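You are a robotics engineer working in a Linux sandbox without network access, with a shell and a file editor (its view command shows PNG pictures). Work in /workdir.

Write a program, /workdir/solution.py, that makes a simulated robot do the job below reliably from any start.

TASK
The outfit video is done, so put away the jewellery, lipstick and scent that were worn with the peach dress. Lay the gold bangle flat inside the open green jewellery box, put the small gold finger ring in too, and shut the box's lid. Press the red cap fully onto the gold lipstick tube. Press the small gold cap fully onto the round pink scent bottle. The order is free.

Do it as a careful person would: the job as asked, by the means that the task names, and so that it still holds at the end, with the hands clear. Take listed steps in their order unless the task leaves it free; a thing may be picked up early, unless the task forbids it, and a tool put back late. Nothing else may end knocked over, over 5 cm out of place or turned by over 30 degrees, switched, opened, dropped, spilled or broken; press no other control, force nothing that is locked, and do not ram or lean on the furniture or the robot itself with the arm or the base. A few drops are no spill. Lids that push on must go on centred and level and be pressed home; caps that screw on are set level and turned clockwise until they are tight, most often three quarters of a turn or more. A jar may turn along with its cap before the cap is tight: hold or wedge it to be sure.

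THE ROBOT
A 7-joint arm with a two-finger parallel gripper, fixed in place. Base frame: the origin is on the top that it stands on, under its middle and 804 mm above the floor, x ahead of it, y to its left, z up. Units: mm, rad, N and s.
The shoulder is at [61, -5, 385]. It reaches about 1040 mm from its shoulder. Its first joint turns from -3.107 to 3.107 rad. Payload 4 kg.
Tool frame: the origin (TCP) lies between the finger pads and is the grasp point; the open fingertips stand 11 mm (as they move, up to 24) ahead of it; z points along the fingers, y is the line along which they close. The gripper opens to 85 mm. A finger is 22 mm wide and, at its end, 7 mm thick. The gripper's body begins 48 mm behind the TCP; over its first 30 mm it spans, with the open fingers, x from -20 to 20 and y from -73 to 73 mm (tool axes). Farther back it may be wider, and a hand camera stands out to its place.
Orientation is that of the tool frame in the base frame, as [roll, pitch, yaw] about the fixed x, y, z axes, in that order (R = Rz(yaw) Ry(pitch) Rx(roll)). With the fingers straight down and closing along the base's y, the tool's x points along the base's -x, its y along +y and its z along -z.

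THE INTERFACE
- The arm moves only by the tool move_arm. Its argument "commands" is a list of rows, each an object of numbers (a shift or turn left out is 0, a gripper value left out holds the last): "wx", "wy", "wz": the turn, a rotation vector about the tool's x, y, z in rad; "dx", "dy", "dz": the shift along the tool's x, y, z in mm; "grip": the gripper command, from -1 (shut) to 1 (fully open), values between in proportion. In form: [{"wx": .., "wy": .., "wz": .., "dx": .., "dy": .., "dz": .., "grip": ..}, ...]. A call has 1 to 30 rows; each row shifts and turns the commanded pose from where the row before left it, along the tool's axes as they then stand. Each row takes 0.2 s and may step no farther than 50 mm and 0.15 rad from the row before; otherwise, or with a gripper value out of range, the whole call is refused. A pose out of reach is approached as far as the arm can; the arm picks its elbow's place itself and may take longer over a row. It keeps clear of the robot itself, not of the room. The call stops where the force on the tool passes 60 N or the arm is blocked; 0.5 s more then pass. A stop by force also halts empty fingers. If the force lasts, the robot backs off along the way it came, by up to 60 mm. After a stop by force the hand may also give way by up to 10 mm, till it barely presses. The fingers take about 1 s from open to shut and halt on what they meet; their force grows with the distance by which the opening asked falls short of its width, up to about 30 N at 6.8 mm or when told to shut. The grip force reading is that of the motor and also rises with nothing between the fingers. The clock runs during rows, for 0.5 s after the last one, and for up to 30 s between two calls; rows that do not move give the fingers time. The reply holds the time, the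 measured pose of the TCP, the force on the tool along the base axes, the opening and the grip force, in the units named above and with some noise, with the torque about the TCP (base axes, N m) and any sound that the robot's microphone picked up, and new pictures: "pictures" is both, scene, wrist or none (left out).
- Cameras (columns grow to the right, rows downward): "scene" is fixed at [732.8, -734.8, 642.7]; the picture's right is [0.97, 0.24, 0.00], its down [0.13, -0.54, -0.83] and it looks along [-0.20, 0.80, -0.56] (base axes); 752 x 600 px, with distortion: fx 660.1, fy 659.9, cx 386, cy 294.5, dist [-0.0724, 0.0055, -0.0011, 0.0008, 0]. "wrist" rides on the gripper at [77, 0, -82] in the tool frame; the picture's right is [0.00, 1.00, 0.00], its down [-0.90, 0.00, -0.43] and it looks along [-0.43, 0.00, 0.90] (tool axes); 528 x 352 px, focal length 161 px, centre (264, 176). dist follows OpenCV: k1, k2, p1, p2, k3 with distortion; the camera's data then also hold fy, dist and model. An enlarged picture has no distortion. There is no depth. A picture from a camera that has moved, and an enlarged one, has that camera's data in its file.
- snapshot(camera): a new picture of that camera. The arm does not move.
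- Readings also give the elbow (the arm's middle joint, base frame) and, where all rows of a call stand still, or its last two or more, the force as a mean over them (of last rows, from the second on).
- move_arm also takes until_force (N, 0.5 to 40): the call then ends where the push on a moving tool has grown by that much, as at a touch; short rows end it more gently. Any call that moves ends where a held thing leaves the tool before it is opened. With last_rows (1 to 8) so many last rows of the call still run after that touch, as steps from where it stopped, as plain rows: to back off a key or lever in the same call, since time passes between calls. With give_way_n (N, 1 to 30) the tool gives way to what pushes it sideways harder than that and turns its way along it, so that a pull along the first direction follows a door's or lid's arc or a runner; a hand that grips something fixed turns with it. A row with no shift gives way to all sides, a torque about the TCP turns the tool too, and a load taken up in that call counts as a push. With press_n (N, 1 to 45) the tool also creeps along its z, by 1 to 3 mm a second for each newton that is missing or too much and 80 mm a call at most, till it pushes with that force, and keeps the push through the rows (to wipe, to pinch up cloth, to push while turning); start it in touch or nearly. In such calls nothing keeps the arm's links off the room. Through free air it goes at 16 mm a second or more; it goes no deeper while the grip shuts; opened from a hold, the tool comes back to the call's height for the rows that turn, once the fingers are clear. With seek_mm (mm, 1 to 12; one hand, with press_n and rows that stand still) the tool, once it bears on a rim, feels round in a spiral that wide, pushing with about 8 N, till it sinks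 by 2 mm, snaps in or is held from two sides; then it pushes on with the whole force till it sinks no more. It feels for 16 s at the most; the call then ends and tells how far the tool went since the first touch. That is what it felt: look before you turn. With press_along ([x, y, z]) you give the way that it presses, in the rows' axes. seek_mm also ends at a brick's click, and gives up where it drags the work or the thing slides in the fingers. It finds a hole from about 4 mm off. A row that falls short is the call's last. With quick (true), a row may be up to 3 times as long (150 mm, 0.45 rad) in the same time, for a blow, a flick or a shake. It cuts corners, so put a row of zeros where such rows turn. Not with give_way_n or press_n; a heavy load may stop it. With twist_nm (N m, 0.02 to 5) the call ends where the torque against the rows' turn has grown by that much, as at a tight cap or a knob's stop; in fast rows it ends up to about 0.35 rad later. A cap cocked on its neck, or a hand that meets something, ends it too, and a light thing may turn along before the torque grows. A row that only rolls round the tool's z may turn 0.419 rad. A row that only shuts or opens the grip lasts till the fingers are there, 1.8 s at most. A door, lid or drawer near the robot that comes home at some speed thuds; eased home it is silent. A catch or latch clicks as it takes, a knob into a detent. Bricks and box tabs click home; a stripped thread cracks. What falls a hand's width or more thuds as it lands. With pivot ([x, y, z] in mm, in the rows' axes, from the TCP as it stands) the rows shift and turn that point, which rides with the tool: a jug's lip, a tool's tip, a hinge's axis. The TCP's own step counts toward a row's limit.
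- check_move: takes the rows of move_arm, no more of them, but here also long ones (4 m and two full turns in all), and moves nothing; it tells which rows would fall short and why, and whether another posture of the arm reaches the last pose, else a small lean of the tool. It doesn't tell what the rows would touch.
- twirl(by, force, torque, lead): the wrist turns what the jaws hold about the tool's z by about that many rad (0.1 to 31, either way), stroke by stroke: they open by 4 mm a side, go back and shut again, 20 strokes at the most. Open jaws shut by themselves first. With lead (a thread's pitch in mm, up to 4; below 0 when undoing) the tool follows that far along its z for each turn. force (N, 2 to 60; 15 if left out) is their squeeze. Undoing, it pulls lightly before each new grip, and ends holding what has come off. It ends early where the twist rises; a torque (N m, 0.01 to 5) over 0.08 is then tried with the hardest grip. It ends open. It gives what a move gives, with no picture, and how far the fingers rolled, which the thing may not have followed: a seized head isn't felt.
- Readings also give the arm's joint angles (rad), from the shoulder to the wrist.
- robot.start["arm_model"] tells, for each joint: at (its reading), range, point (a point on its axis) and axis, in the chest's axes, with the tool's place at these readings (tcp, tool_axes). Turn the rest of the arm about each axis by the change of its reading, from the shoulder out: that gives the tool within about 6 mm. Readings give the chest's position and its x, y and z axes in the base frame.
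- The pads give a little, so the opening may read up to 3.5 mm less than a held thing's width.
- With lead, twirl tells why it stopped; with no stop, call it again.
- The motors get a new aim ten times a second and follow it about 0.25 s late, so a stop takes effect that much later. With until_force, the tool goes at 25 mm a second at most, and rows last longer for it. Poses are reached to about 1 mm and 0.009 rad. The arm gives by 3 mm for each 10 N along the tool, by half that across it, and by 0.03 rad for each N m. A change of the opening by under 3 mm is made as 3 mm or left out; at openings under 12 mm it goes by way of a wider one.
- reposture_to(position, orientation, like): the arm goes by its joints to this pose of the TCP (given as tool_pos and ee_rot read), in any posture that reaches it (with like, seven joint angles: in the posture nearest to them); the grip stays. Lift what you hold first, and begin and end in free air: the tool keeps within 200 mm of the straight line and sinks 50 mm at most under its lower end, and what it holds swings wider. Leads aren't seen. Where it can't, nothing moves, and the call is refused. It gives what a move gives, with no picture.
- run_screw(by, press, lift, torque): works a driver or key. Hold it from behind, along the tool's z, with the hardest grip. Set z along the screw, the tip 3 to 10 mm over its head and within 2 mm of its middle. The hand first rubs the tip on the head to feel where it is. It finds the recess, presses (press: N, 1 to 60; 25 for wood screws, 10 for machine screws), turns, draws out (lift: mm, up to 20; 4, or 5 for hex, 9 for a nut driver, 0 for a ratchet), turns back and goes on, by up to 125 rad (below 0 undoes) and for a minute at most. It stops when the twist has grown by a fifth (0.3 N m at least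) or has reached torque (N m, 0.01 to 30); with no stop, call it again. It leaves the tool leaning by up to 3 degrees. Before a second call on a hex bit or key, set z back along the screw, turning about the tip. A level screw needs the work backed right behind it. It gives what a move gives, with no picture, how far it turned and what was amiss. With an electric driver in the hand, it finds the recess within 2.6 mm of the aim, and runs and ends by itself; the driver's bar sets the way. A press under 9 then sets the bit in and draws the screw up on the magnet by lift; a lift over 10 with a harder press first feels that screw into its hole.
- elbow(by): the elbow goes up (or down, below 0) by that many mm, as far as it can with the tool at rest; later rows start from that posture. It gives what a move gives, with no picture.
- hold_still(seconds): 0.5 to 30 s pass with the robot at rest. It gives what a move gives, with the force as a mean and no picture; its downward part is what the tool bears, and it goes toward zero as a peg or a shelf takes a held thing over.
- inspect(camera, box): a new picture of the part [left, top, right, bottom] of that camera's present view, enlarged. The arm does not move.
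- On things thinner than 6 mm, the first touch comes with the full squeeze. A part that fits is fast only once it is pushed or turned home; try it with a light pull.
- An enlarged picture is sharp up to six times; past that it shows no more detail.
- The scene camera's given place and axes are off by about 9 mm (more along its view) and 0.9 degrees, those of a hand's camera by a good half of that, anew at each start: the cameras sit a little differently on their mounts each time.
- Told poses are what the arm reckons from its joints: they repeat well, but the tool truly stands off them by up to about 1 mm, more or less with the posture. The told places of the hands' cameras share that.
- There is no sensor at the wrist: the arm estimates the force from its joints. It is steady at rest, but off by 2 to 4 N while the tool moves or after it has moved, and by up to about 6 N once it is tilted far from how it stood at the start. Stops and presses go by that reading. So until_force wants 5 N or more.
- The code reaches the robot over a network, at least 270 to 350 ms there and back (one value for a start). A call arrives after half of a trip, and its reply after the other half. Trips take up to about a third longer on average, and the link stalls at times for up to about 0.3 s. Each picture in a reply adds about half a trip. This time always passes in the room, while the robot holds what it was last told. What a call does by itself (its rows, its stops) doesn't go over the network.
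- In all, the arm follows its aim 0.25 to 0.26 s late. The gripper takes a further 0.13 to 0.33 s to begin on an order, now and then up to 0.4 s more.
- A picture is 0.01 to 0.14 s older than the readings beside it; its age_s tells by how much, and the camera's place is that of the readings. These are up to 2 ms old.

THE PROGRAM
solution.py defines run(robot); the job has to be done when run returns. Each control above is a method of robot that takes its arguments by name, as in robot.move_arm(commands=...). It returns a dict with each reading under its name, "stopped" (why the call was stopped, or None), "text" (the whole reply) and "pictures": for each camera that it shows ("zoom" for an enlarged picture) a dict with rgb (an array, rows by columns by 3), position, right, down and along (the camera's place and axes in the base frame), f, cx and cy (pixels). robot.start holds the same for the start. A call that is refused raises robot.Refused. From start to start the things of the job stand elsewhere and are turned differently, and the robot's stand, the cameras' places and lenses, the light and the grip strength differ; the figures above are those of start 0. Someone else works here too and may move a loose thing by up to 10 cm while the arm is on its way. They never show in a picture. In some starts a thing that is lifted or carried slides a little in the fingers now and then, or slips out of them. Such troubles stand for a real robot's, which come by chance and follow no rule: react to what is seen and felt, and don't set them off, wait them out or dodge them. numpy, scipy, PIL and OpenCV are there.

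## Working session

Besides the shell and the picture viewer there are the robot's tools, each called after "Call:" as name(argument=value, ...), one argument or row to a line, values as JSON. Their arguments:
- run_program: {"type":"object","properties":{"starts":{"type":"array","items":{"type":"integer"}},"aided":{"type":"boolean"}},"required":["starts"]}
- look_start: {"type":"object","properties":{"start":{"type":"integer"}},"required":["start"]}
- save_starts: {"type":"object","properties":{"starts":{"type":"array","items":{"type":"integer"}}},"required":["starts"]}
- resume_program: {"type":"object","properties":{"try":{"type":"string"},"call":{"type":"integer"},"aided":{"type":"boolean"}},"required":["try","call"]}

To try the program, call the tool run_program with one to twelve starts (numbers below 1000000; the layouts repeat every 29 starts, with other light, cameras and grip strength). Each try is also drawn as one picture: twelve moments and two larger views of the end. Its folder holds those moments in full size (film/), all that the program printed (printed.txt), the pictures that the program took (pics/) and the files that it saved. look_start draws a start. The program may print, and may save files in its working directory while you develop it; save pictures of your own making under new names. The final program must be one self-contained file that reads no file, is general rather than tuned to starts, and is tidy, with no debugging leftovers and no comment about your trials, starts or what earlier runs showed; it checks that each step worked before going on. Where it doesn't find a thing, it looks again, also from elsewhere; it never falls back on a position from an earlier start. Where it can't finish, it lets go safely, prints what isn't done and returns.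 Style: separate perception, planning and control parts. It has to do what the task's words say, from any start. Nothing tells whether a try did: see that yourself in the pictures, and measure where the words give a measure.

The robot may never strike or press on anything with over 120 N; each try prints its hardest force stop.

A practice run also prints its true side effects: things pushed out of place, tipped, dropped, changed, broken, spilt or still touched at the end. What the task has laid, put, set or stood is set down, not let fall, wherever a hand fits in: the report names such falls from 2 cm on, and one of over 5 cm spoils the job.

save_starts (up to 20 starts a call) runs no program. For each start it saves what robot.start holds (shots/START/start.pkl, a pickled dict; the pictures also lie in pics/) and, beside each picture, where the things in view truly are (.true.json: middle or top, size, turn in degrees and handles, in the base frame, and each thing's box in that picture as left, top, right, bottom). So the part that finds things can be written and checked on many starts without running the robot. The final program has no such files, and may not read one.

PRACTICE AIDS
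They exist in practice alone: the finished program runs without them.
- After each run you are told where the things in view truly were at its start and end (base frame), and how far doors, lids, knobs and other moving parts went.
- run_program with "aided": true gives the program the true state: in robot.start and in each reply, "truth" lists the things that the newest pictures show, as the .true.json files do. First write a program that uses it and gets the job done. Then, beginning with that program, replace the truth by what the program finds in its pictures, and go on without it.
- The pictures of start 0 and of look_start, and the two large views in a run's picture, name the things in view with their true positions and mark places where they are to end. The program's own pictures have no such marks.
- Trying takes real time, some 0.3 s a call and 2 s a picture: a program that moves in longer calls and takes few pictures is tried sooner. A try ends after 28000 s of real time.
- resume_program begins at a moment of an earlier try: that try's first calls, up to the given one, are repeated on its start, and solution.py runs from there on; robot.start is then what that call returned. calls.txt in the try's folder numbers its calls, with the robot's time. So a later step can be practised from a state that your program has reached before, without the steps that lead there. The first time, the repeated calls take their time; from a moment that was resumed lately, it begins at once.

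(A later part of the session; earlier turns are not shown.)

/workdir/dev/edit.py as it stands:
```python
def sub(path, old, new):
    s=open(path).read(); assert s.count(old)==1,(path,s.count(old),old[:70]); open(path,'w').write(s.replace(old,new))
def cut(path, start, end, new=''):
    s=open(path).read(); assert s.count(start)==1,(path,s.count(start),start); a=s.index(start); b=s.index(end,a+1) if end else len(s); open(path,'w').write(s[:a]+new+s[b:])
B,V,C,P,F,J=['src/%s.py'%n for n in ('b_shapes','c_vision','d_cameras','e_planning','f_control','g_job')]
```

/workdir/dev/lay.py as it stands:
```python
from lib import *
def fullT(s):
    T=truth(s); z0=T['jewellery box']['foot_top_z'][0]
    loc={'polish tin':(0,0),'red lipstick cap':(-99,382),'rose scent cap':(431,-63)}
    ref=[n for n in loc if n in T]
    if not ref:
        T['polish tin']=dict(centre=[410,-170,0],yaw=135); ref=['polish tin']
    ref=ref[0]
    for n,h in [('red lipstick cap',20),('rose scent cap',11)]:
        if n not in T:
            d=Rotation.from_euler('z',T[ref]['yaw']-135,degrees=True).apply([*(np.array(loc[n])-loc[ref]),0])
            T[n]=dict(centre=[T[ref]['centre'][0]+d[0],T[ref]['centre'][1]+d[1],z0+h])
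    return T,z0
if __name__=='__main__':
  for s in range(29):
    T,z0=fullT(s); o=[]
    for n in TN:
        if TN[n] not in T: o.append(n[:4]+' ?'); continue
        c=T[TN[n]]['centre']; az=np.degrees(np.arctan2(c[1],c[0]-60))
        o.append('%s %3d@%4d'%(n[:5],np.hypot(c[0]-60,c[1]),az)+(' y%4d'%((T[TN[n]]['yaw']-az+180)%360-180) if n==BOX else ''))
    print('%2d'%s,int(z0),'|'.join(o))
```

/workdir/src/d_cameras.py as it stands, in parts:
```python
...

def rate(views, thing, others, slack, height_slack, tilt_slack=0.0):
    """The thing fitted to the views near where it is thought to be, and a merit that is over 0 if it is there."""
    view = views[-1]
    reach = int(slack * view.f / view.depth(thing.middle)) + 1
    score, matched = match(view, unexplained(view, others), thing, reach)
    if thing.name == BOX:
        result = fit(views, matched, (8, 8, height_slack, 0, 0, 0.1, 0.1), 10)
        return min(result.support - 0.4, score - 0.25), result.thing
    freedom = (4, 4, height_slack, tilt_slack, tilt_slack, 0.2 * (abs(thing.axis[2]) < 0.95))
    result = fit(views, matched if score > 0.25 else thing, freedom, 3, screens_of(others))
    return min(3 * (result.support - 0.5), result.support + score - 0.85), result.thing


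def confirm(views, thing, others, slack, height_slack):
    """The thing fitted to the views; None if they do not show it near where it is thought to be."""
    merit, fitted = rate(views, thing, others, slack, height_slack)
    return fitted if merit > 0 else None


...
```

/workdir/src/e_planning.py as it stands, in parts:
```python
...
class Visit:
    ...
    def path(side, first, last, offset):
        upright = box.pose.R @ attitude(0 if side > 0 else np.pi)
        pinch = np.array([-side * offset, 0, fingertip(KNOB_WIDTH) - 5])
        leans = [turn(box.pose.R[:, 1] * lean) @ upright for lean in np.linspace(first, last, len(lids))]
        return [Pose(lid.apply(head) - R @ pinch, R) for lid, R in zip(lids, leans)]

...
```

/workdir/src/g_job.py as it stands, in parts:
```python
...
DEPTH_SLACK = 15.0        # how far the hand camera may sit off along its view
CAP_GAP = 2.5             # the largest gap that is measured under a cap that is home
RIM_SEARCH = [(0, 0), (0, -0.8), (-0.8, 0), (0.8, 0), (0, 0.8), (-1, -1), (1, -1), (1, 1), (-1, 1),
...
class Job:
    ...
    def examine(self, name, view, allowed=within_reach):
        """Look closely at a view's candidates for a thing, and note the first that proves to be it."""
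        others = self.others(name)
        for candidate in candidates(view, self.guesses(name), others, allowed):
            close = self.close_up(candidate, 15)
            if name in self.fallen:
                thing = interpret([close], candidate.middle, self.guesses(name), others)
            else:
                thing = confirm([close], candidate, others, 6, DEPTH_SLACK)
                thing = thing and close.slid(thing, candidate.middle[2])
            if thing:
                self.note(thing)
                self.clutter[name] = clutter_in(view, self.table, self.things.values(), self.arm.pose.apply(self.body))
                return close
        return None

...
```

```bash
cd /workdir; cat src/b_shapes.py; cat src/c_vision.py
```

```text
# ======================================================================================
# Geometry, and the shapes of the things and of the hand
# ======================================================================================

def turn(vector):
    return Rotation.from_rotvec(vector).as_matrix()


def angle_between(a, b):
    """The size of the turn from one orientation to another."""
    return Rotation.from_matrix(a.T @ b).magnitude()


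def wrap(angle):
    return (angle + np.pi) % (2 * np.pi) - np.pi


def bearing(angle):
    return np.array([np.cos(angle), np.sin(angle), 0.0])


def flat_distance(a, b):
    return float(np.hypot(a[0] - b[0], a[1] - b[1]))


@dataclass(frozen=True)
class Pose:
    """A place and an orientation, whose columns are the axes."""
    p: np.ndarray
    R: np.ndarray

    def apply(self, points):
        return np.asarray(points) @ self.R.T + self.p

    def local(self, points):
        return (np.asarray(points) - self.p) @ self.R

    def shifted(self, by):
        return Pose(self.p + by, self.R)

    def inverse(self):
        return Pose(-self.R.T @ self.p, self.R.T)

    def __matmul__(self, other):
        return Pose(self.apply(other.p), self.R @ other.R)


ORIGIN = Pose(np.zeros(3), np.eye(3))


def level(place, yaw=0.0):
    return Pose(np.asarray(place, float), turn(UP * yaw))


def tool_pose(reading):
    return Pose(np.array(reading["tool_pos"], float), Rotation.from_euler("xyz", reading["ee_rot"]).as_matrix())


def lathe(*profile):
    """Points of a round solid about z, from its (radius, height) pairs."""
    circle = np.array([bearing(a) for a in np.linspace(0, 2 * np.pi, 40, endpoint=False)])
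    return np.vstack([circle * radius + UP * height for radius, height in profile])


def block(low, high, bevel=0.0):
    """Corner points of a block with bevelled edges."""
    corners = np.array(list(itertools.product(*zip(low, high))), float)
    inward = np.sign(corners.mean(0) - corners) * bevel
    return np.vstack([corners + inward * (1 - axis) for axis in np.eye(3)])


def hoop(radius, wire, pieces=16):
    """Convex pieces of a hoop that lies on z = 0."""
    around = np.linspace(0, 2 * np.pi, 12, endpoint=False)
    cuts = [np.outer(radius + wire * np.cos(around), bearing(a)) + np.outer(wire + wire * np.sin(around), UP)
            for a in np.linspace(0, 2 * np.pi, pieces + 1)]
    return [np.vstack(pair) for pair in zip(cuts, cuts[1:])]


BOX_HALF = np.array([54.0, 79.2])
BOX_INNER_HALF = np.array([46.0, 70.0])
BOX_HEIGHT = 50.0
BOX_FLOOR = 6.0
HINGE = np.array([55.0, 0.0, 51.0])
LID_FRONT = -62.5
LID_TOP = 59.5
LID_OPEN = np.radians(100)
LID_SHUT = 0.03           # the largest angle that is measured on a shut lid
KNOB = np.array([-40.0, 0.0, LID_TOP])
KNOB_WIDTH = 14
PAD_HALF = 11.0

BANGLE, RING, BOX = "bangle", "ring", "jewellery box"
LIPSTICK, RED_CAP, BOTTLE, GOLD_CAP = "lipstick", "red cap", "scent bottle", "gold cap"
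HOOPS = (BANGLE, RING)
TALL_THINGS = (BOX, BOTTLE, LIPSTICK, RED_CAP)


@dataclass(frozen=True)
class Socket:
    """Where a cap goes: the thing that takes it, and heights on that thing."""
    base: str
    rim: float            # where the cap's mouth meets the part that guides it
    home: float           # where the mouth is once the cap is on


SOCKETS = {RED_CAP: Socket(LIPSTICK, 45.5, 28.5), GOLD_CAP: Socket(BOTTLE, 67.5, 56.0)}

# Each thing as convex, coloured parts; its origin is the middle of its foot.
SHAPES = {
    BOX: [("green", block([*-BOX_HALF, 0], [*BOX_HALF, BOX_HEIGHT], 1.5)),
          ("green", block([LID_FRONT, -BOX_HALF[1], HINGE[2]], [*BOX_HALF, LID_TOP], 1.5)),
          ("gold", lathe((4.5, 0), (6.9, 11), (6.3, 13), (4.4, 14)) + KNOB)],
    BOTTLE: [("pink", lathe((21, 4), (23, 10), (22, 44), (19, 52))),
             ("gold", lathe((7.1, 55.1), (7.1, 66.4)))],
    LIPSTICK: [("gold", lathe((9.3, 0), (9.3, 27.9))),
               ("gold", lathe((7.5, 27.9), (7.5, 44.8))),
               ("red", lathe((5.8, 44.8), (5.8, 57.8), (0.5, 61.6)))],
    RED_CAP: [("red", lathe((9.6, 0), (9.6, 38.7), (9.1, 39.2)))],
    BANGLE: [("gold", piece) for piece in hoop(32.6, 2.8, 16)],
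    GOLD_CAP: [("gold", lathe((10.5, 0), (10.5, 20.0), (10.0, 20.5)))],
    RING: [("gold", piece) for piece in hoop(10.5, 1.9, 12)],
}


@dataclass(frozen=True)
class Thing:
    """A thing of the job at a pose. `lid` is the opening angle of the box."""
    name: str
    pose: Pose
    lid: float = LID_OPEN

    @cached_property
    def height(self):
        return max(points[:, 2].max() for _, points in SHAPES[self.name])

    @cached_property
    def radius(self):
        return max(np.hypot(points[:, 0], points[:, 1]).max() for _, points in SHAPES[self.name])

    @property
    def axis(self):
        return self.pose.R[:, 2]

    @property
    def middle(self):
        return self.pose.apply(UP * self.height / 2)

    @property
    def lid_pose(self):
        """Takes points of the shut lid to where they are now."""
        swing = turn([0, self.lid, 0])
        return self.pose @ Pose(HINGE - swing @ HINGE, swing)

    def parts(self):
        """(colour, points) of each convex part, where it is now."""
        frames = [self.pose] * len(SHAPES[self.name])
        if self.name == BOX:
            frames[1:] = [self.lid_pose] * 2
        return [(colour, frame.apply(points)) for frame, (colour, points) in zip(frames, SHAPES[self.name])]

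    def blocks(self):
        """Blocks that hold the thing, as (frame, low corner, high corner); the box's leave its inside free."""
        shapes = [points for _, points in SHAPES[self.name]]
        if self.name != BOX:
            frames = [level(np.zeros(3), np.arctan2(*points.mean(0)[1::-1])) for points in shapes]
            shapes = [frame.local(points) for frame, points in zip(frames, shapes)]
            return [(self.pose @ frame, points.min(0), points.max(0)) for frame, points in zip(frames, shapes)]
        (x, y), (inner_x, inner_y), z = BOX_HALF + 1, BOX_INNER_HALF, BOX_HEIGHT
        walls = [((-x, -y, 0), (-inner_x, y, z)), ((inner_x, -y, 0), (x, y, z)),
                 ((-x, -y, 0), (x, -inner_y, z)), ((-x, inner_y, 0), (x, y, z))]
        lid = [(self.lid_pose, points.min(0), points.max(0)) for points in shapes[1:]]
        return [(self.pose, *np.array(pair)) for pair in walls] + lid

    def landmark(self):
        """Points of the part that places the thing best in a picture."""
        return next(points for colour, points in self.parts() if colour != "pink")

    def screens(self):
        """Convex point sets with which the thing may hide others."""
        if self.name == BOX:
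            return [frame.apply(block(low, high)) for frame, low, high in self.blocks()]
        return [points for _, points in self.parts()]

    def points(self):
        return np.vstack([points for _, points in self.parts()])

    def nudged(self, by):
        """The thing shifted by[:3], turned about its middle by[3:6], and its lid swung by[6]."""
        swing = turn(by[3:6])
        pose = Pose(self.middle + by[:3] + swing @ (self.pose.p - self.middle), swing @ self.pose.R)
        return Thing(self.name, pose, self.lid + by[6])

    def shifted(self, by):
        return replace(self, pose=self.pose.shifted(by))


def fingertip(opening):
    """How far the fingertips stand ahead of the TCP."""
    return float(np.interp(opening, [0, 15, 25, 40, 60, 85], [23.9, 24.0, 23.8, 22.4, 18.8, 11.0]))


def surface(low, high, step):
    """Points on the faces of a block."""
    axes = [np.linspace(a, b, int(np.ceil((b - a) / step)) + 1) for a, b in zip(low, high)]
    grid = np.array(list(itertools.product(*axes)))
    return grid[np.any(np.isclose(grid, low) | np.isclose(grid, high), axis=1)]


@lru_cache(maxsize=None)
def hand_points(opening):
    """Points on the hand, in the tool frame."""
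    tip, pad, knuckle = fingertip(opening), opening / 2, 63 + opening / 9
    finger = np.array([(11, pad, tip - 38), (11, pad, tip), (11, pad + 7.5, tip), (11, pad + 7.5, tip - 6),
                       (11, pad + 14, tip - 9), (11, pad + 20, tip - 33), (14, pad + 32, tip - 45),
                       (20, knuckle, -56), (20, knuckle, -92)])
    edge = np.vstack([np.linspace(a, b, int(np.linalg.norm(b - a) / 6) + 2) for a, b in zip(finger, finger[1:])])
    fingers = [edge * [x, y, 1] for x in (-1, 0, 1) for y in (-1, 1)]
    body = lathe((22, -45), (30, -62), (39, -75), (39, -100), (42, -120), (49, -140), (49, -165), (49, -200))[::2]
    fittings = [surface((64, -18, -120), (108, 18, -74), 13), surface((30, -50, -167), (82, 50, -132), 20),
                surface((-60, -20, -123), (-38, 20, -85), 14)]
    return np.vstack([*fingers, body, *fittings])


def hand_screens(opening):
    """The two halves of the hand that stand in its camera's view, as convex point sets in the tool frame."""
    points = hand_points(opening)
    points = points[points[:, 2] > -70] * [1.1, 1, 1] + UP
    return [points[points[:, 1] * side >= 0] for side in (-1, 1)]


# ======================================================================================
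# Perception
# ======================================================================================

# How far a colour's tint has to drop across an outline for that to count as an edge.
EDGE_CONTRAST = {"gold": 0.13, "red": 0.2, "pink": 0.2, "green": 0.12}


class View:
    """A picture without distortion, and the camera that took it."""

    def __init__(self, rgb, pose, f, centre):
        self.rgb, self.pose, self.f, self.centre = rgb, pose, f, np.asarray(centre, float)

    @classmethod
    def of(cls, picture):
        """The view of a picture as the robot gives it."""
        rgb, f, cx, cy = picture["rgb"], picture["f"], picture["cx"], picture["cy"]
        if "dist" in picture:
            lens = np.array([[f, 0, cx], [0, picture.get("fy", f), cy], [0, 0, 1]])
            ideal = np.array([[f, 0, cx], [0, f, cy], [0, 0, 1]])
            rgb = cv2.undistort(rgb, lens, np.asarray(picture["dist"], float), None, ideal)
        axes = Rotation.from_matrix(np.column_stack([picture["right"], picture["down"], picture["along"]]))
        return cls(rgb, Pose(np.asarray(picture["position"], float), axes.as_matrix()), f, (cx - 0.5, cy - 0.5))

    @classmethod
    def joined(cls, tiles):
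        """One view from equally enlarged parts of a camera's picture."""
        centre = np.max([tile.centre for tile in tiles], axis=0)
        corners = [np.round(centre - tile.centre).astype(int) for tile in tiles]
        width, height = np.max(corners, axis=0) + tiles[0].size
        rgb = np.zeros((height, width, 3), np.uint8)
        for tile, (left, top) in zip(tiles, corners):
            rgb[top:top + tile.size[1], left:left + tile.size[0]] = tile.rgb
        return cls(rgb, tiles[0].pose, tiles[0].f, centre)

    @property
    def size(self):
        return np.array(self.rgb.shape[1::-1])

    def placed(self, pose):
        """The same picture with the camera's pose given in another frame."""
        view = copy.copy(self)
        view.pose = pose
        return view

    def project(self, points):
        local = self.pose.local(points)
        return self.centre + self.f * local[..., :2] / np.maximum(local[..., 2:], 1e-3)

    def depth(self, point):
        return self.pose.local(point)[2]

    def contains(self, pixels, margin=0):
        return np.all((pixels >= margin) & (pixels <= self.size - 1 - margin), axis=-1)

    def at_height(self, pixel, z):
        """Where the ray of a pixel comes down to a height; None if it does not."""
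        ray = self.pose.R @ np.append((np.asarray(pixel) - self.centre) / self.f, 1)
        if ray[2] > -0.1 or z > self.pose.p[2]:
            return None
        return self.pose.p + ray * (z - self.pose.p[2]) / ray[2]

    def slid(self, thing, z):
        """A thing moved along the line of sight until its middle is at a height."""
        return thing.shifted(self.at_height(self.project(thing.middle), z) - thing.middle)

    @cached_property
    def tints(self):
        """For each colour a map that grows with likeness to it, whatever the brightness."""
        light = np.log(cv2.GaussianBlur(self.rgb.astype(np.float32), (0, 0), 0.7) + 12)
        warm, yellow = light[..., 0] - light[..., 1], light[..., 1] - light[..., 2]
        return {"gold": yellow, "red": warm, "pink": warm - yellow, "green": -warm}

    @cached_property
    def colours(self):
        """For each colour a map from 0 to 1 of how surely a pixel has it."""
        def ramp(values, low, high):
            return np.clip((values - low) / (high - low), 0, 1)

        def around(values):
            small = cv2.resize(values, None, fx=1 / 8, fy=1 / 8, interpolation=cv2.INTER_AREA)
            small = cv2.medianBlur(np.clip(small * 100 + 100, 0, 255).astype(np.uint8), 25)
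            return (cv2.resize(small, tuple(self.size)).astype(np.float32) - 100) / 100

        warm, yellow, pink = self.tints["red"], self.tints["gold"], self.tints["pink"]
        return {"gold": ramp(yellow - around(yellow), 0.08, 0.26) * ramp(yellow, 0.25, 0.45) * ramp(-pink, -0.05, 0.15),
                "red": ramp(warm, 0.55, 0.8) * ramp(pink, 0.3, 0.6),
                "pink": ramp(pink, 0.25, 0.45) * ramp(-yellow, -0.2, -0.05) * ramp(warm, 0.2, 0.35),
                "green": ramp(-warm, -0.04, 0.08)}


def paint(view, thing, corner, size):
    """Masks, by colour, of the visible parts of a thing in a window of the view."""
    parts = sorted(thing.parts(), key=lambda part: -np.linalg.norm(part[1].mean(0) - view.pose.p))
    masks = {colour: np.zeros(size[::-1], np.uint8) for colour, _ in parts}
    for colour, points in parts:
        hull = cv2.convexHull(np.round((view.project(points) - corner) * 16).astype(np.int32))
        for name, mask in masks.items():
            cv2.fillConvexPoly(mask, hull, 255 * (name == colour), cv2.LINE_8, 4)
    return {colour: mask > 0 for colour, mask in masks.items()}


def stencil(view, thing):
    """Weights, by colour, that sum a colour inside a thing's outline less that around it; and their corner."""
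    pixels = view.project(thing.points())
    extent = np.ptp(pixels, axis=0)
    if extent.max() < 6 or extent.max() > view.size.max():
        return None, None
    rim = int(np.clip(0.12 * extent.min(), 2, 12))
    corner = np.floor(pixels.min(0)).astype(int) - rim - 1
    masks = paint(view, thing, corner, tuple(np.ceil(extent).astype(int) + 2 * rim + 3))
    whole = np.any(list(masks.values()), axis=0)
    near = cv2.distanceTransform((~whole).astype(np.uint8), cv2.DIST_L2, 3)
    band = (near > 1) & (near <= rim + 1)
    shares = {colour: np.sqrt(mask.sum()) for colour, mask in masks.items() if mask.any()}
    weights = {colour: (masks[colour] / masks[colour].sum() - band / band.sum()) * share / sum(shares.values())
               for colour, share in shares.items()}
    return {colour: weight.astype(np.float32) for colour, weight in weights.items()}, corner


def window(image, corner, size):
    """A part of an image, with zeros where it lies outside."""
    shift = np.float32([[1, 0, -corner[0]], [0, 1, -corner[1]]])
    return cv2.warpAffine(image, shift, (int(size[0]), int(size[1])), flags=cv2.INTER_NEAREST)


def match(view, colours, thing, reach):
    """Slide a thing level by up to `reach` pixels to where it fits the colours best: (score, thing)."""
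    weights, corner = stencil(view, thing)
    if weights is None:
        return 0.0, thing
    size = np.array(next(iter(weights.values())).shape[::-1]) + 2 * reach
    scores = sum(cv2.matchTemplate(window(colours[colour], corner - reach, size), weight, cv2.TM_CCORR)
                 for colour, weight in weights.items())
    _, score, _, best = cv2.minMaxLoc(scores)
    middle = view.at_height(view.project(thing.middle) + best - reach, thing.middle[2])
    return (0.0, thing) if middle is None else (score, thing.shifted(middle - thing.middle))


def detect(view, colours, guesses, allowed, keep=3):
    """The best places, as (score, thing), for a thing that stands in one of the guessed attitudes."""
    cell = 32
    main = colours[SHAPES[guesses[0].name][0][0]]
    mass = cv2.boxFilter(main, -1, (2 * cell, 2 * cell), normalize=False)
    found = []
    for pixel in itertools.product(*(range(cell, side + cell, 2 * cell) for side in view.size)):
        pixel = np.minimum(pixel, view.size - 1)
        if mass[pixel[1], pixel[0]] < 10:
            continue
        for guess in guesses:
            middle = view.at_height(pixel, guess.middle[2])
            if middle is not None and allowed(middle, 2 * cell * view.depth(middle) / view.f):
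                score, thing = match(view, colours, guess.shifted(middle - guess.middle), cell + 4)
                if score > 0.15:
                    found.append((score, thing))
    found = [match(view, colours, thing, 8) for _, thing in sorted(found, key=lambda hit: -hit[0])[:8 * keep]]
    best = []
    for score, thing in sorted(found, key=lambda hit: -hit[0]):
        is_new = all(flat_distance(thing.middle, other.middle) > thing.radius for _, other in best)
        if is_new and allowed(thing.middle, 0):
            best.append((score, thing))
    return best[:keep]


@dataclass
class Outline:
    """Points on the predicted outline of a thing, and the edges that the picture shows near them."""
    ends: np.ndarray      # pairs of indices into the thing's points
    along: np.ndarray     # how far each outline point lies from the first to the second
    normals: np.ndarray
    edges: np.ndarray
    seen: np.ndarray      # whether an edge was found
    trust: np.ndarray

    def misfit(self, pixels):
        points = pixels[self.ends[:, 0]] * (1 - self.along[:, None]) + pixels[self.ends[:, 1]] * self.along[:, None]
        return np.sum((points - self.edges) * self.normals, axis=1)


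def find_edges(tint, points, normals, reach, contrast):
    """Along each normal, where the tint drops most clearly near the point: (offsets, found)."""
    offsets = np.arange(-reach - 3, reach + 3.01, 0.5)
    grid = (points[:, None] + offsets[None, :, None] * normals[:, None]).astype(np.float32)
    profile = cv2.remap(tint, grid[..., 0], grid[..., 1], cv2.INTER_LINEAR, borderMode=cv2.BORDER_REPLICATE)
    drop = profile[:, :-10] - profile[:, 10:]
    slope = profile[:, 3:-7] - profile[:, 7:-3]
    offsets = offsets[5:-5]
    merit = np.minimum(slope, 2 * contrast) + 0.3 * slope
    merit *= (1 - 0.5 * (offsets / (reach + 1)) ** 2) * (drop > contrast)
    peaks = (slope[:, 1:-1] >= slope[:, :-2]) & (slope[:, 1:-1] > slope[:, 2:])
    merit = merit[:, 1:-1] * peaks
    rows, best = np.arange(len(points)), merit.argmax(1) + 1
    before, at, after = (slope[rows, best + k] for k in (-1, 0, 1))
    shift = (before - after) / np.minimum(before - 2 * at + after, -1e-6) / 2
    return offsets[best] + 0.5 * np.clip(shift, -1, 1), merit.max(1) > 0.4 * contrast


def may_hide(screen, points, view):
    """Whether a convex point set may stand between the camera and any of the points."""
    faces = ConvexHull(screen).equations
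    eye, nearest = faces[:, :3] @ view.pose.p + faces[:, 3], (points @ faces[:, :3].T + faces[:, 3]).min(0)
    return view.pose.local(screen)[:, 2].min() > 5 and not np.any((eye > 0) & (nearest > -5))


def trace(view, thing, reach, screens):
    """The Outline of a thing, left out where its own parts or the `screens` (convex point sets) hide it."""
    parts = thing.parts()
    starts = np.cumsum([0] + [len(points) for _, points in parts])
    parts += [(None, screen) for screen in screens if may_hide(screen, thing.points(), view)]
    pixels = [view.project(points) for _, points in parts]
    ranges = [np.linalg.norm(points.mean(0) - view.pose.p) for _, points in parts]
    hulls = [cv2.convexHull(p.astype(np.float32), returnPoints=False)[:, 0] for p in pixels]
    sides = []
    for p, hull in zip(pixels, hulls):
        step = p[np.roll(hull, -1)] - p[hull]
        length = np.maximum(np.linalg.norm(step, axis=1), 1e-9)
        sides.append((p[hull], step, length, step[:, ::-1] * [1, -1] / length[:, None]))
    pieces = []
    for k, (colour, _) in enumerate(parts[:len(starts) - 1]):
        first, step, length, normal = sides[k]
        total = np.append(0, np.cumsum(length))
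        marks = np.arange(1.0, total[-1], max(2.5, total[-1] / 300))
        side = np.searchsorted(total, marks) - 1
        along = (marks - total[side]) / length[side]
        points = first[side] + step[side] * along[:, None]
        shown = view.contains(points, 3)
        for j, (other, _) in enumerate(parts):
            if j != k and (other == colour or ranges[j] < ranges[k]):
                beyond = points + 1.5 * normal[side]
                shown &= np.max(beyond @ sides[j][3].T - np.sum(sides[j][0] * sides[j][3], axis=1), axis=1) > 0.3
        if shown.any():
            side, along, points = side[shown], along[shown], points[shown]
            offsets, seen = find_edges(view.tints[colour], points, normal[side], reach, EDGE_CONTRAST[colour])
            ends = np.column_stack([hulls[k][side], np.roll(hulls[k], -1)[side]]) + starts[k]
            # Glass has no crisp outline: its colour tells the bottle, but only the neck places it.
            trust = np.full(len(seen), 0.002 if colour == "pink" else 0.2)
            pieces.append((ends, along, normal[side], points + offsets[:, None] * normal[side], seen, trust))
    return Outline(*map(np.concatenate, zip(*pieces))) if pieces else None


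@dataclass
class Fit:
    """A thing as fitted to some views."""
    thing: Thing
    support: float        # the share of the outline that lies on an edge, in the view where that is least


def fit(views, thing, freedom, slack, screens=()):
    """Move a thing until its outline lies on the edges of the views.

    `freedom` is how far it may be off in each value of Thing.nudged (0 holds that value), and `slack` how
    far its outline may be off at first.
    """
    spread = np.pad(np.array(freedom, float), (0, 7 - len(freedom)))
    units = np.diag(spread)[spread > 0]
    scales = [view.f / max(view.depth(thing.middle), 20) for view in views]

    def misfits(values):
        points = thing.nudged(values @ units).points()
        return [outline.misfit(view.project(points)) for view, outline in zip(views, outlines)]

    values = np.zeros(len(units))
    for reach in [*np.geomspace(slack, 0.4, 6), 0.4]:
        reaches = [max(2.5, reach * scale) for scale in scales]
        outlines = [trace(view, thing.nudged(values @ units), pixels, screens) for view, pixels in zip(views, reaches)]
        if not all(outline and outline.seen.any() for outline in outlines):
            return Fit(thing, 0.0)
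        seen = np.concatenate([outline.seen for outline in outlines])
        widths = np.repeat(reaches, [len(outline.seen) for outline in outlines]) / 3
        trust = np.concatenate([outline.trust for outline in outlines])[seen]
        for _ in range(3):
            errors, *probes = [(np.concatenate(misfits(values + step)) / widths)[seen]
                               for step in [0, *1e-3 * np.eye(len(values))]]
            slopes = (np.column_stack(probes) - errors[:, None]) / 1e-3
            weights = trust / (1 + errors ** 2)
            normal = slopes.T @ (slopes * weights[:, None]) + np.eye(len(values))
            values = values - np.linalg.solve(normal, slopes.T @ (weights * errors) + values)
    support = min(np.average(outline.seen & (np.abs(errors) < max(1.5, 0.7 * scale)), weights=outline.trust)
                  for outline, errors, scale in zip(outlines, misfits(values), scales))
    return Fit(thing.nudged(values @ units), float(support))
```

```bash
cd /workdir; cat dev/sups.py; cat dev/debug.py; python3 dev/sups.py 'runs/02[5-9]_start*'
```

```text
import re,sys,glob,collections
import numpy as np
S=collections.defaultdict(list)
for d in sorted(sum([glob.glob(p) for p in sys.argv[1:]],[])):
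    ctx=None
    for l in open(d+'/log.txt'):
        if l.startswith('> '): ctx=l.split()[1]
        m=re.search(r'#(\d+) fit (.*?) (\d) sup (\S+) .*?(ERR \[([^\]]*)\]|$)',l)
        if m and 'INHAND' not in l and ctx in('search','measure','calibrate'):
            e=np.array(m.group(6).split(),float) if m.group(6) else None
            ok='?' if e is None else 'T' if np.hypot(*e[:2])<16 else 'F'
            S[(ctx,m.group(2),ok)].append((float(m.group(4)),d[5:].replace('_start','_'),int(m.group(1))))
for k in sorted(S):
    v=sorted(S[k],reverse=k[2]!='T'); print(k,len(v),' '.join('%.2f(%s#%d)'%x for x in v[:5]))


# ---------------- dev only ----------------
import time as _time, traceback as _tb, pickle as _pk
_T0=_time.process_time()
_STATE={'n':0,'truth':{}}
_TN={BANGLE:'bangle',RING:'ring',BOX:'jewellery box',LIPSTICK:'red lipstick',RED_CAP:'red lipstick cap',BOTTLE:'rose scent bottle',GOLD_CAP:'rose scent cap'}
_LOG=open('log.txt','w')
def _log(*a): _LOG.write(' '.join(str(x) for x in a)+'\n'); _LOG.flush()
np.set_printoptions(precision=2,suppress=True,linewidth=200)
class _Spy:
    def __init__(s,r): s.r=r; s.start=r.start; s.Refused=r.Refused
    def __getattr__(s,k):
        f=getattr(s.r,k)
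        def g(**kw):
            r=f(**kw); _STATE['n']+=1
            for t in r.get('truth') or []:
                if 'centre' in t and t['name'] in _TN.values():
                    o=_STATE['truth'].get(t['name'])
                    if o and not (_STATE.get('job') and _STATE['job'].held and _TN[_STATE['job'].held.name]==t['name']) and (np.linalg.norm(np.subtract(o[0]['centre'],t['centre']))>2.5 or abs(o[0].get('tilt',0)-t.get('tilt',0))>3): _log('   #%d TRUTH'%_STATE['n'],t['name'],o[0]['centre'],'(#%d)'%o[1],'->',t['centre'],'tilt',t.get('tilt'))
                    _STATE['truth'][t['name']]=(t,_STATE['n'])
            job=_STATE.get('job')
            if job and job.held and 'tool_pos' in r:
                e=_STATE['truth'].get(_TN[job.held.name])
                if e and e[1]==_STATE['n']:
                    rel=tool_pose(r).local(e[0]['centre']); o=_STATE.get('rel')
                    if o is None or o[0]!=len(job.vacated) or np.linalg.norm(rel-o[1])>1.8: _log('   #%d REL'%_STATE['n'],job.held.name,rel,'believed',job.load(ORIGIN).middle,'tilt',e[0].get('tilt'),'' if o is None or o[0]!=len(job.vacated) else 'SLID'); _STATE['rel']=(len(job.vacated),rel)
            if k in('move_arm','elbow','reposture_to','hold_still'):
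                c=kw.get('commands',[{}]); _log('   #%d'%_STATE['n'],'t',r['time'],'rows',len(c) if k=='move_arm' else k,'g=%.2f'%c[0]['grip'] if 'grip' in c[0] else '', 'F' if 'until_force' in kw else '',r['tool_pos'],r['ee_rot'],'f',r['ft_force'],'w',r['grip_width'],'q',np.round(r['joint angles'],1),r.get('heard') or '',(r['stopped'] or '')[:200])
            return r
        return g
def _err(t):
    e=_STATE['truth'].get(_TN[t.name])
    if not e or e[1]<_STATE['n']-1: return ''
    c=np.array(e[0]['centre']); m=t.pose.apply(UP*25) if t.name==BOX else t.middle
    return 'ERR %s tilt %s'%(m-c,e[0].get('tilt'))
def _overlay(view,t,tag,screens=()):
    im=view.rgb.copy(); o=trace(view,t,2.5,screens)
    if o:
        px=view.project(t.points()); pts=px[o.ends[:,0]]*(1-o.along[:,None])+px[o.ends[:,1]]*o.along[:,None]
        for p,s in zip(pts[::2],o.seen[::2]): cv2.circle(im,tuple(np.round(p*16).astype(int).tolist()),8,(0,255,0) if s else (0,0,255),-1,cv2.LINE_AA,4)
    cv2.imwrite('o%03d_%s.jpg'%(_STATE['n'],tag.replace(' ','')),im[:,:,::-1])
_fit=fit
def fit(views,thing,*a,**k):
    r=_fit(views,thing,*a,**k); inhand=np.linalg.norm(views[-1].pose.p)<130
    _log('   #%d fit'%_STATE['n'],thing.name,len(views),'sup %.2f'%r.support,r.thing.pose.p,'moved',r.thing.middle-thing.middle,'rot',np.degrees(Rotation.from_matrix(r.thing.pose.R@thing.pose.R.T).as_rotvec()),'lid %.1f'%np.degrees(r.thing.lid) if thing.name==BOX else '','INHAND' if inhand else _err(r.thing))
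    _overlay(views[-1],r.thing,thing.name,a[2] if len(a)>2 else ()); return r
_interpret=interpret
def interpret(views,*a):
    global fit
    f=fit; fit=_fit
    try: t=_interpret(views,*a)
    finally: fit=f
    _pk.dump(([(v.rgb,v.pose.p,v.pose.R,v.f,v.centre) for v in views],a[0],a[1][0].name,[(g.pose.p,g.pose.R) for g in a[1]],[(g.name,g.pose.p,g.pose.R,g.lid) for g in a[2]],_STATE['truth'].get(_TN[a[1][0].name])),open('i%03d.pkl'%_STATE['n'],'wb'))
    _log('   #%d interpret'%_STATE['n'],t and (t.middle,'axis',t.axis,_err(t)))
    if t: _overlay(views[-1],t,'i'+t.name)
    return t
_detect=detect
def detect(view,colours,guesses,*a,**k):
    r=_detect(view,colours,guesses,*a,**k); _log('   #%d detect'%_STATE['n'],guesses[0].name,[(round(s,2),t.middle.round().tolist()) for s,t in r]); return r
_displaced=displaced
def displaced(view,thing,others):
    colours, scale = unexplained(view, others), view.f / view.depth(thing.middle)
    (here,near),(there,moved)=(match(view, colours, thing, int(reach * scale)) for reach in (12, 115))
    r=_displaced(view,thing,others)
    _log('   #%d watch'%_STATE['n'],thing.name,'here %.2f off %.0f there %.2f off %.0f'%(here,flat_distance(near.middle,thing.middle),there,flat_distance(moved.middle,thing.middle)),'ALARM %s'%moved.middle if r else ''); return r
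_sm=solve_mount
def solve_mount(*a):
    r=_sm(*a); _log('mount',r[0].p,np.degrees(Rotation.from_matrix(r[0].R).as_rotvec()),r[1],r[2]); return r
def _wrap(cls,name):
    f=getattr(cls,name)
    def g(self,*a,**k):
        if isinstance(self,Job): _STATE['job']=self
        _log('>',name,*[x for x in a if isinstance(x,str)],'#%d cpu %.0f'%(_STATE['n'],_time.process_time()-_T0))
        try: r=f(self,*a,**k)
        except Setback as e: _log('<',name,'SETBACK',e); raise
        except Exception: _log('<',name,'CRASH',_tb.format_exc()); raise
        if isinstance(r,str): _log('<',name,r)
        return r
    setattr(cls,name,g)
for _n in ['locate','search','measure','calibrate','take','set_down','stow','shut_lid','cap','stand_up','put_back','put_on','seated','push_home','lay_again','sees_in_place','draw_out','bring','is_stowed','get_bearings','withdraw']: _wrap(Job,_n)
_wrap(Arm,'press')
def _wrapf(name):
    f=globals()[name]
    def g(*a,**k):
        r=f(*a,**k); vs=(r or ()) if name=='plan_transfer' else (r[1] or ())
        for v in vs if len(a)<4 or name=='plan_transfer' else (): _log('   plan',name,v.pose.p,'twist %.2f tilt %.0f span %.0f'%(twist_of(v.pose),np.degrees(np.arccos(min(1,-v.pose.R[2,2]))),np.linalg.norm(wrist_of(v.pose)-SHOULDER)),'cost %.2f'%r[0] if name!='plan_transfer' else '')
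        return r
    globals()[name]=g
_wrapf('plan_transfer'); _wrapf('plan_righting')
_run=run
def run(robot):
    try: _run(_Spy(robot))
    except Exception: _log(_tb.format_exc()); print(_tb.format_exc()[-600:])
    _log('END #%d cpu %.0f'%(_STATE['n'],_time.process_time()-_T0))
('calibrate', 'bangle', 'T') 24 0.89(028_129#44) 0.90(028_127#40) 0.91(028_127#42) 0.91(028_129#46) 0.91(028_129#50)
('calibrate', 'ring', 'T') 464 0.96(027_108#36) 0.96(028_123#58) 0.97(025_103#31) 0.97(025_103#47) 0.97(025_116#33)
('measure', 'bangle', 'T') 36 0.87(025_113#74) 0.88(029_135#71) 0.88(029_136#74) 0.89(025_110#70) 0.89(025_112#71)
('measure', 'gold cap', '?') 12 0.45(029_139#1325) 0.45(029_139#907) 0.44(029_139#1252) 0.44(029_139#881) 0.44(029_139#585)
('measure', 'gold cap', 'T') 37 0.94(025_103#279) 0.96(028_130#252) 0.98(028_132#251) 0.98(029_135#256) 0.98(029_136#270)
('measure', 'jewellery box', 'T') 150 0.53(025_114#193) 0.53(029_143#155) 0.54(029_140#195) 0.56(025_113#157) 0.58(025_112#190)
('measure', 'lipstick', 'T') 38 0.87(028_124#670) 0.88(028_124#254) 0.88(028_124#381) 0.89(028_124#572) 0.92(028_126#193)
('measure', 'red cap', 'T') 42 0.73(028_124#579) 0.79(028_124#677) 0.82(029_134#197) 0.84(028_124#388) 0.85(028_127#223)
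('measure', 'ring', 'T') 44 0.96(025_112#147) 0.97(028_126#120) 0.98(025_110#187) 0.98(025_114#114) 0.98(029_136#117)
('measure', 'scent bottle', 'F') 3 0.00(029_136#251) 0.00(028_133#246) 0.00(025_116#265)
('measure', 'scent bottle', 'T') 50 0.79(028_128#243) 0.79(029_138#247) 0.80(028_124#510) 0.81(028_131#259) 0.83(025_118#244)
('search', 'bangle', 'T') 77 0.90(025_103#21) 0.90(025_113#22) 0.90(025_113#59) 0.90(026_103#21) 0.90(026_107#21)
('search', 'gold cap', '?') 40 0.66(029_139#891) 0.65(029_139#864) 0.65(029_139#494) 0.64(029_139#1262) 0.63(029_139#1308)
('search', 'gold cap', 'T') 80 0.95(025_103#264) 0.95(025_119#29) 0.95(028_123#54) 0.96(026_103#27) 0.96(028_123#273)
('search', 'jewellery box', 'T') 156 0.61(025_119#105) 0.61(029_143#9) 0.62(025_119#63) 0.62(029_143#102) 0.63(025_119#142)
('search', 'lipstick', 'F') 49 0.52(029_139#18) 0.43(029_139#211) 0.42(029_139#15) 0.37(029_139#215) 0.36(029_139#387)
('search', 'lipstick', 'T') 78 0.90(028_124#16) 0.90(028_124#249) 0.90(028_124#376) 0.91(028_124#665) 0.92(028_124#567)
('search', 'red cap', '?') 1 0.85(028_126#26)
('search', 'red cap', 'T') 87 0.82(029_137#197) 0.85(026_108#19) 0.86(027_108#19) 0.86(029_135#180) 0.88(029_134#19)
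('search', 'ring', 'F') 5 0.35(028_123#37) 0.30(028_123#23) 0.29(028_123#50) 0.25(028_123#26) 0.22(028_123#49)
('search', 'ring', 'T') 138 0.98(028_125#24) 0.98(028_133#25) 0.99(025_103#24) 0.99(025_110#99) 0.99(025_112#25)
('search', 'scent bottle', 'T') 94 0.95(025_119#12) 0.95(028_123#11) 0.95(029_140#13) 0.96(025_113#241) 0.96(025_114#13)
```

```bash
cd /workdir; python3 - <<'EOF'
import sys
sys.path.insert(0,'dev')
from edit import *
sub(C,'''def rate(views, thing, others, slack, height_slack, tilt_slack=0.0):
    """The thing fitted to the views near where it is thought to be, and a merit that is over 0 if it is there."""
''','''def rate(views, thing, others, slack, height_slack, tilt_slack=0.0, support=0.5):
    """The thing fitted to the views near where it is thought to be, and a merit that is over 0 if it is there.

    `support` is the share of a small thing's outline that has to be seen.
    """
''')
sub(C,'''    return min(3 * (result.support - 0.5), result.support + score - 0.85), result.thing
''','''    return min(3 * (result.support - support), result.support + score - 0.85), result.thing
''')
sub(C,'''def confirm(views, thing, others, slack, height_slack):
    """The thing fitted to the views; None if they do not show it near where it is thought to be."""
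    merit, fitted = rate(views, thing, others, slack, height_slack)
''','''def confirm(views, thing, others, slack, height_slack, support=0.55):
    """The thing fitted to the views; None if they do not show it near where it is thought to be."""
    merit, fitted = rate(views, thing, others, slack, height_slack, support=support)
''')
sub(J,'''                thing = confirm([close], candidate, others, 6, DEPTH_SLACK)
''','''                thing = confirm([close], candidate, others, 6, DEPTH_SLACK, TELLING_SUPPORT)
''')
sub(J,'''CAP_GAP = 2.5 ''','''TELLING_SUPPORT = 0.7     # the share of its outline that tells a thing from another of its colour and girth
CAP_GAP = 2.5 ''')
EOF
cat dev/rr.sh; cat dev/route1.py; cat dev/build.sh; cat dev/brief.sh
```

```text
export OMP_NUM_THREADS=1; (python route1.py "range(0,17)" > /tmp/a.txt 2>&1 & python route1.py "range(17,29)" > /tmp/b.txt 2>&1; wait); cat /tmp/a.txt /tmp/b.txt
python - "$@" <<'E'
import cv2,numpy as np,sys
ims=[cv2.resize(cv2.imread('/tmp/r%02d.png'%int(s)),None,fx=.6,fy=.6,interpolation=cv2.INTER_AREA) for s in sys.argv[1:]]
cv2.imwrite('/tmp/m.png',np.vstack([np.hstack(ims[i:i+3]) for i in range(0,len(ims),3)]))
E
from lay import *
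import time,types
seat=Pose(np.array([77,0,-81.5]),np.array([[0,1,0],[-.9027,0,-.4301],[-.4301,0,.9027]]).T)
eye=View(np.zeros((352,528,3),np.uint8),seat,161,(264,176))
tot={}; import pickle; CL=pickle.load(open('clutter.pkl','rb'))
for s in eval(sys.argv[1]):
    T,z0=fullT(s); th={n:true_thing(T,n,z0) for n in TN if TN[n] in T}; t0=time.time(); o=[]
    if len(th)<7: print(s,'missing',set(TN)-set(th)); continue
    yaw=np.radians([T[k]['yaw'] for k in ('polish tin','red lipstick cap','rose scent cap') if 'yaw' in T.get(k,{})][0]); Q=turn(UP*(yaw-np.radians(135)))[:2,:2]; rc=th[RED_CAP].pose.p[:2]; tin=rc+Q@[99,-382]
    circ=lambda c,r:np.array([c+r*bearing(a)[:2] for a in np.linspace(0,6.28,60)])
    u,w_=bearing(yaw)[:2],bearing(yaw-np.pi/2)[:2]
    cl=np.vstack([circ(tin,38),circ(tin+Q@[-56,71],18),circ(tin+Q@[-70,71],18),*[tin+Q@[-109,-24]+np.outer(np.linspace(-65,65,40),u)+k*w_ for k in (-22,22)],rc+150*w_+np.outer(np.linspace(-1000,400,500),u)])
    cl=cl[np.min([np.linalg.norm(cl-t.pose.p[:2],axis=1) for t in th.values()],axis=0)<230]
    cl=CL.get(s,cl)
    job=object.__new__(Job); job.table=z0; job.things=dict(th); job.clutter={'a':cl}; job.failures=[]; job.fallen={}; job.vacated=[]; job.held=None
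    job.edge=table_edge(cl,[ORIGIN.p,*(t.pose.p for t in th.values())]); e=job.edge
    if e: o.append('E %3d/%3d'%(np.degrees(wrap(np.arctan2(e.R[1,0],e.R[0,0])-yaw+np.pi/2)),(e.p[:2]-rc)@w_))
    job.cameras=types.SimpleNamespace(seat=seat,prospect=lambda t:eye.placed(t@seat))
    q=lambda p:tuple(np.round([450-p[1]*.7,720-p[0]*.7]).astype(int).tolist())
    im=np.full((760,800,3),255,np.uint8); cv2.putText(im,str(s),(10,40),0,1.2,(0,0,0),2)
    for t in th.values():
        for _,pp in t.parts(): cv2.polylines(im,[cv2.convexHull(np.array([q(p) for p in pp]))],True,(0,0,0))
    for p in cl: cv2.circle(im,q(p),1,(120,120,120))
    cv2.line(im,q(rc+150*w_-1500*u),q(rc+150*w_+1500*u),(0,160,255),1)
    if e: cv2.line(im,q(e.apply([0,-1500,0])),q(e.apply([0,1500,0])),(255,0,255),1)
    cv2.circle(im,q(SHOULDER),int(200*.7),(200,200,200))
    for n in (BANGLE,RING,RED_CAP,GOLD_CAP):
        try:
            base=SOCKETS[n].base if n in SOCKETS else BOX
            if n==RED_CAP: job.things[BOX]=replace(job.things[BOX],lid=0)
            job.held=None; v=job.transfer(n,base)[0]; t=job.things.pop(n); job.vacated.append(t)
            job.held=replace(t,pose=(v.pose@seat).inverse()@t.pose); rt=[v.hover]
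            job.arm=types.SimpleNamespace(pose=v.hover,twist=twist_of(v.hover),opening=HOLDS[n].width,go=lambda ps,step=45:rt.extend(ps))
            w=job.approach(base); rt.append(w.hover)
            dense=[p for a,b in zip(rt,rt[1:]) for p in between(a,b,10)]
            ps=np.array([job.load(p).pose.p for p in dense]); ds=np.linalg.norm(np.diff(ps,axis=0),axis=1)
            d=135-(ps[1:,:2]-rc)@w_; h=ps[1:,2]-z0
            risk=np.sum(ds*0.3*np.exp(-np.maximum(d,0)/(0.4*h+(10 if n in HOOPS else 40))))/3
            tot[n]=tot.get(n,0)+risk
            o.append('len %3d top %3d edge %3d risk %4.1f'%(ds.sum(),h.max(),d.min(),risk))
            c={BANGLE:(255,0,0),RING:(0,0,255)}.get(n,(0,160,0)); cv2.polylines(im,[np.array([q(p) for p in ps])],False,c,2)
            for p in rt[::3]: cv2.line(im,q(p.p),q(p.p+p.R[:,0]*30),c,1)
            job.things[n]=job.load(w.pose)
        except Setback as e: o.append(n+' FAIL '+str(e))
    cv2.imwrite('/tmp/r%02d.png'%s,im)
    print('%2d'%s,' | '.join(o),'%.0fs'%(time.time()-t0),flush=True)
print(tot)
#!/bin/bash
cd /workdir; cat src/[a-z]_*.py > solution.py; [ "$1" = final ] || cat dev/debug.py >> solution.py; python -m pyflakes solution.py 2>/dev/null; python -c "import ast;ast.parse(open('solution.py').read())"; wc -l solution.py
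#!/bin/bash
# brief.sh RUN [from-pattern] : condensed log
awk -v p="${2:-^>}" '$0~p{f=1} f' /workdir/runs/$1/log.txt | grep -v -E "detect|> search|> sees_in|> locate|^< (bring|stow|cap|take|put_on) " | grep -E "^>|^<|rows [0-9]+ +F|g=|REL|TRUTH|stopped|fit |plan|interpret|mount|snap|thud|pop" | sed -e 's/q \[[^]]*\]//; s/; the commanded.*//; s/ cpu [0-9]*//; s/rot \[0. 0. 0.\]//; s/  */ /g' | cut -c1-165
```

```bash
cd /workdir; dev/build.sh; cd dev; time bash rr.sh 19 28 16 12 17 0 1 2 23
```

```text
2155 solution.py
 0 E   0/124 | len 462 top  86 edge  77 risk  1.2 | len 271 top  86 edge  68 risk  2.4 | len 148 top  86 edge  74 risk  4.1 | len 139 top  89 edge  52 risk  5.1 6s
 1 E   0/125 | len 332 top  86 edge  44 risk  3.8 | len 396 top  86 edge 106 risk  1.0 | len 353 top  86 edge 134 risk  3.5 | len 176 top  89 edge  36 risk  7.3 8s
 2 E   0/124 | len 493 top  85 edge  77 risk  1.7 | len 366 top  86 edge  68 risk  2.8 | len 179 top  86 edge 134 risk  2.0 | len 225 top  89 edge  36 risk  7.9 5s
 3 E   0/121 | len 435 top  86 edge 127 risk  0.9 | len 264 top  86 edge  47 risk  3.7 | len 133 top  86 edge  91 risk  3.1 | len 244 top  89 edge  39 risk  8.3 7s
 4 E   0/122 | len 391 top  85 edge  38 risk  3.6 | len 232 top  86 edge  69 risk  1.9 | len 120 top  86 edge 134 risk  1.3 | len 153 top  89 edge  74 risk  3.8 11s
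 5 E   0/125 | len 628 top  86 edge  52 risk  2.4 | len 252 top  86 edge  52 risk  1.6 | len 155 top  86 edge  35 risk  5.2 | len 192 top  89 edge  74 risk  4.1 6s
 6 E   0/118 | len 431 top  85 edge  87 risk  2.1 | len 333 top  86 edge  46 risk  4.2 | len 318 top  86 edge 134 risk  2.5 | len 209 top  89 edge  74 risk  3.9 7s
 7 E   0/123 | len 369 top  86 edge  40 risk  4.1 | len 420 top  86 edge 119 risk  1.4 | len 382 top  86 edge  22 risk 10.3 | len 234 top  89 edge  74 risk  4.7 6s
 8 E   0/117 | len 449 top  85 edge 106 risk  0.2 | len 652 top  86 edge 106 risk  0.2 | len 184 top  86 edge 135 risk  1.5 | len 205 top  89 edge  75 risk  3.7 15s
 9 E   0/126 | len 509 top  86 edge 101 risk  1.1 | len 335 top  86 edge 116 risk  0.3 | len 375 top  86 edge 134 risk  2.3 | len 183 top  89 edge  74 risk  3.7 12s
10 E   0/118 | len 377 top  85 edge 137 risk  0.6 | len 228 top  86 edge 182 risk  0.1 | len 185 top  86 edge 134 risk  1.5 | len 153 top  89 edge  74 risk  3.6 4s
11 E   0/177 | len 447 top  86 edge   9 risk  9.8 | len 527 top  86 edge 111 risk  2.3 | len 193 top  86 edge   0 risk  8.4 | len 204 top  89 edge  47 risk  7.7 7s
12 E   0/127 | len 776 top  85 edge  57 risk  2.8 | len 782 top 151 edge  73 risk  2.4 | len 258 top  86 edge 134 risk  2.5 | len 239 top  89 edge  34 risk  8.5 42s
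13 E   0/128 | len 327 top  86 edge  76 risk  0.5 | len 337 top  86 edge  40 risk  7.2 | len 187 top  86 edge 106 risk  3.0 | len 188 top  89 edge  74 risk  4.4 14s
14 E   0/134 | len 402 top 116 edge  66 risk  5.8 | len 404 top  86 edge  46 risk  4.1 | len 193 top  86 edge 113 risk  3.6 | len 168 top  89 edge  74 risk  4.2 44s
15 E   0/118 | len 481 top  85 edge  66 risk  2.1 | len 935 top 151 edge  48 risk 10.1 | len 259 top  86 edge 135 risk  3.1 | len 256 top  89 edge  74 risk  5.1 42s
16 E   0/126 | len 582 top 116 edge  33 risk 10.8 | len 453 top 115 edge  55 risk  9.2 | len 174 top  86 edge 134 risk  2.0 | len 192 top  89 edge  74 risk  3.7 30s
{'bangle': np.float64(53.41637402163375), 'ring': np.float64(54.9438699881308), 'red cap': np.float64(59.69064605915585), 'gold cap': np.float64(89.76699790916136)}
17 E   0/122 | len 825 top  86 edge  46 risk  4.0 | len 719 top 115 edge  58 risk  1.6 | len 112 top  86 edge 134 risk  1.2 | len 204 top  89 edge  74 risk  3.8 38s
18 E   0/128 | len 661 top  86 edge  72 risk  2.9 | len 460 top  86 edge  44 risk  5.0 | len 204 top  86 edge 134 risk  1.9 | len 224 top  89 edge  74 risk  3.9 13s
19 E  -1/119 | len 1201 top 196 edge  69 risk 15.5 | len 740 top 151 edge  83 risk  1.4 | len 452 top 116 edge  33 risk 17.4 | len 301 top  89 edge  74 risk  8.6 40s
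20 E   0/118 | len 406 top  85 edge 104 risk  1.2 | len 569 top  86 edge 147 risk  0.2 | len 128 top  86 edge 133 risk  1.8 | len 160 top  89 edge  74 risk  3.6 9s
21 E   0/126 | len 502 top  85 edge 116 risk  1.6 | len 341 top  86 edge 118 risk  0.9 | len 353 top  86 edge 135 risk  2.5 | len 236 top  89 edge  74 risk  4.5 8s
22 E   0/126 | len 791 top 115 edge  76 risk  4.1 | len 324 top  86 edge 105 risk  0.2 | len 205 top  86 edge 134 risk  2.6 | len 237 top  89 edge  74 risk  5.0 30s
23 E   0/121 | len 430 top  85 edge  65 risk  2.6 | len 273 top  86 edge  67 risk  2.6 | len 145 top  86 edge  55 risk  3.9 | len 300 top  89 edge  74 risk  5.0 11s
24 E   0/128 | len 463 top  85 edge  61 risk  2.6 | len 319 top  86 edge  65 risk  2.1 | len 191 top  86 edge  24 risk  6.9 | len 144 top  89 edge  74 risk  3.7 8s
25 E   0/126 | len 342 top  86 edge 109 risk  0.7 | len 263 top  86 edge  84 risk  1.1 | len 311 top  86 edge  79 risk  5.3 | len 299 top  89 edge  74 risk  5.2 9s
26 E  -1/136 | len 322 top  86 edge  70 risk  1.6 | len 237 top  86 edge  82 risk  1.6 | len 193 top  86 edge  48 risk  6.9 | len 147 top  89 edge  69 risk  5.5 7s
27 E   0/125 | len 429 top  86 edge  59 risk  2.7 | len 242 top  86 edge  74 risk  1.7 | len 140 top  86 edge  86 risk  2.7 | len 163 top  89 edge  74 risk  3.6 5s
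28 E   0/125 | len 963 top 196 edge  59 risk 22.5 | len 525 top  86 edge  74 risk  1.6 | len 156 top  86 edge  67 risk  4.6 | len 185 top  89 edge  74 risk  3.7 22s
{'bangle': np.float64(61.95392682614623), 'ring': np.float64(20.117415829575577), 'red cap': np.float64(57.62436754918911), 'gold cap': np.float64(56.10188669957696)}
real	4m28.552s
user	7m41.193s
sys	0m4.409s
```

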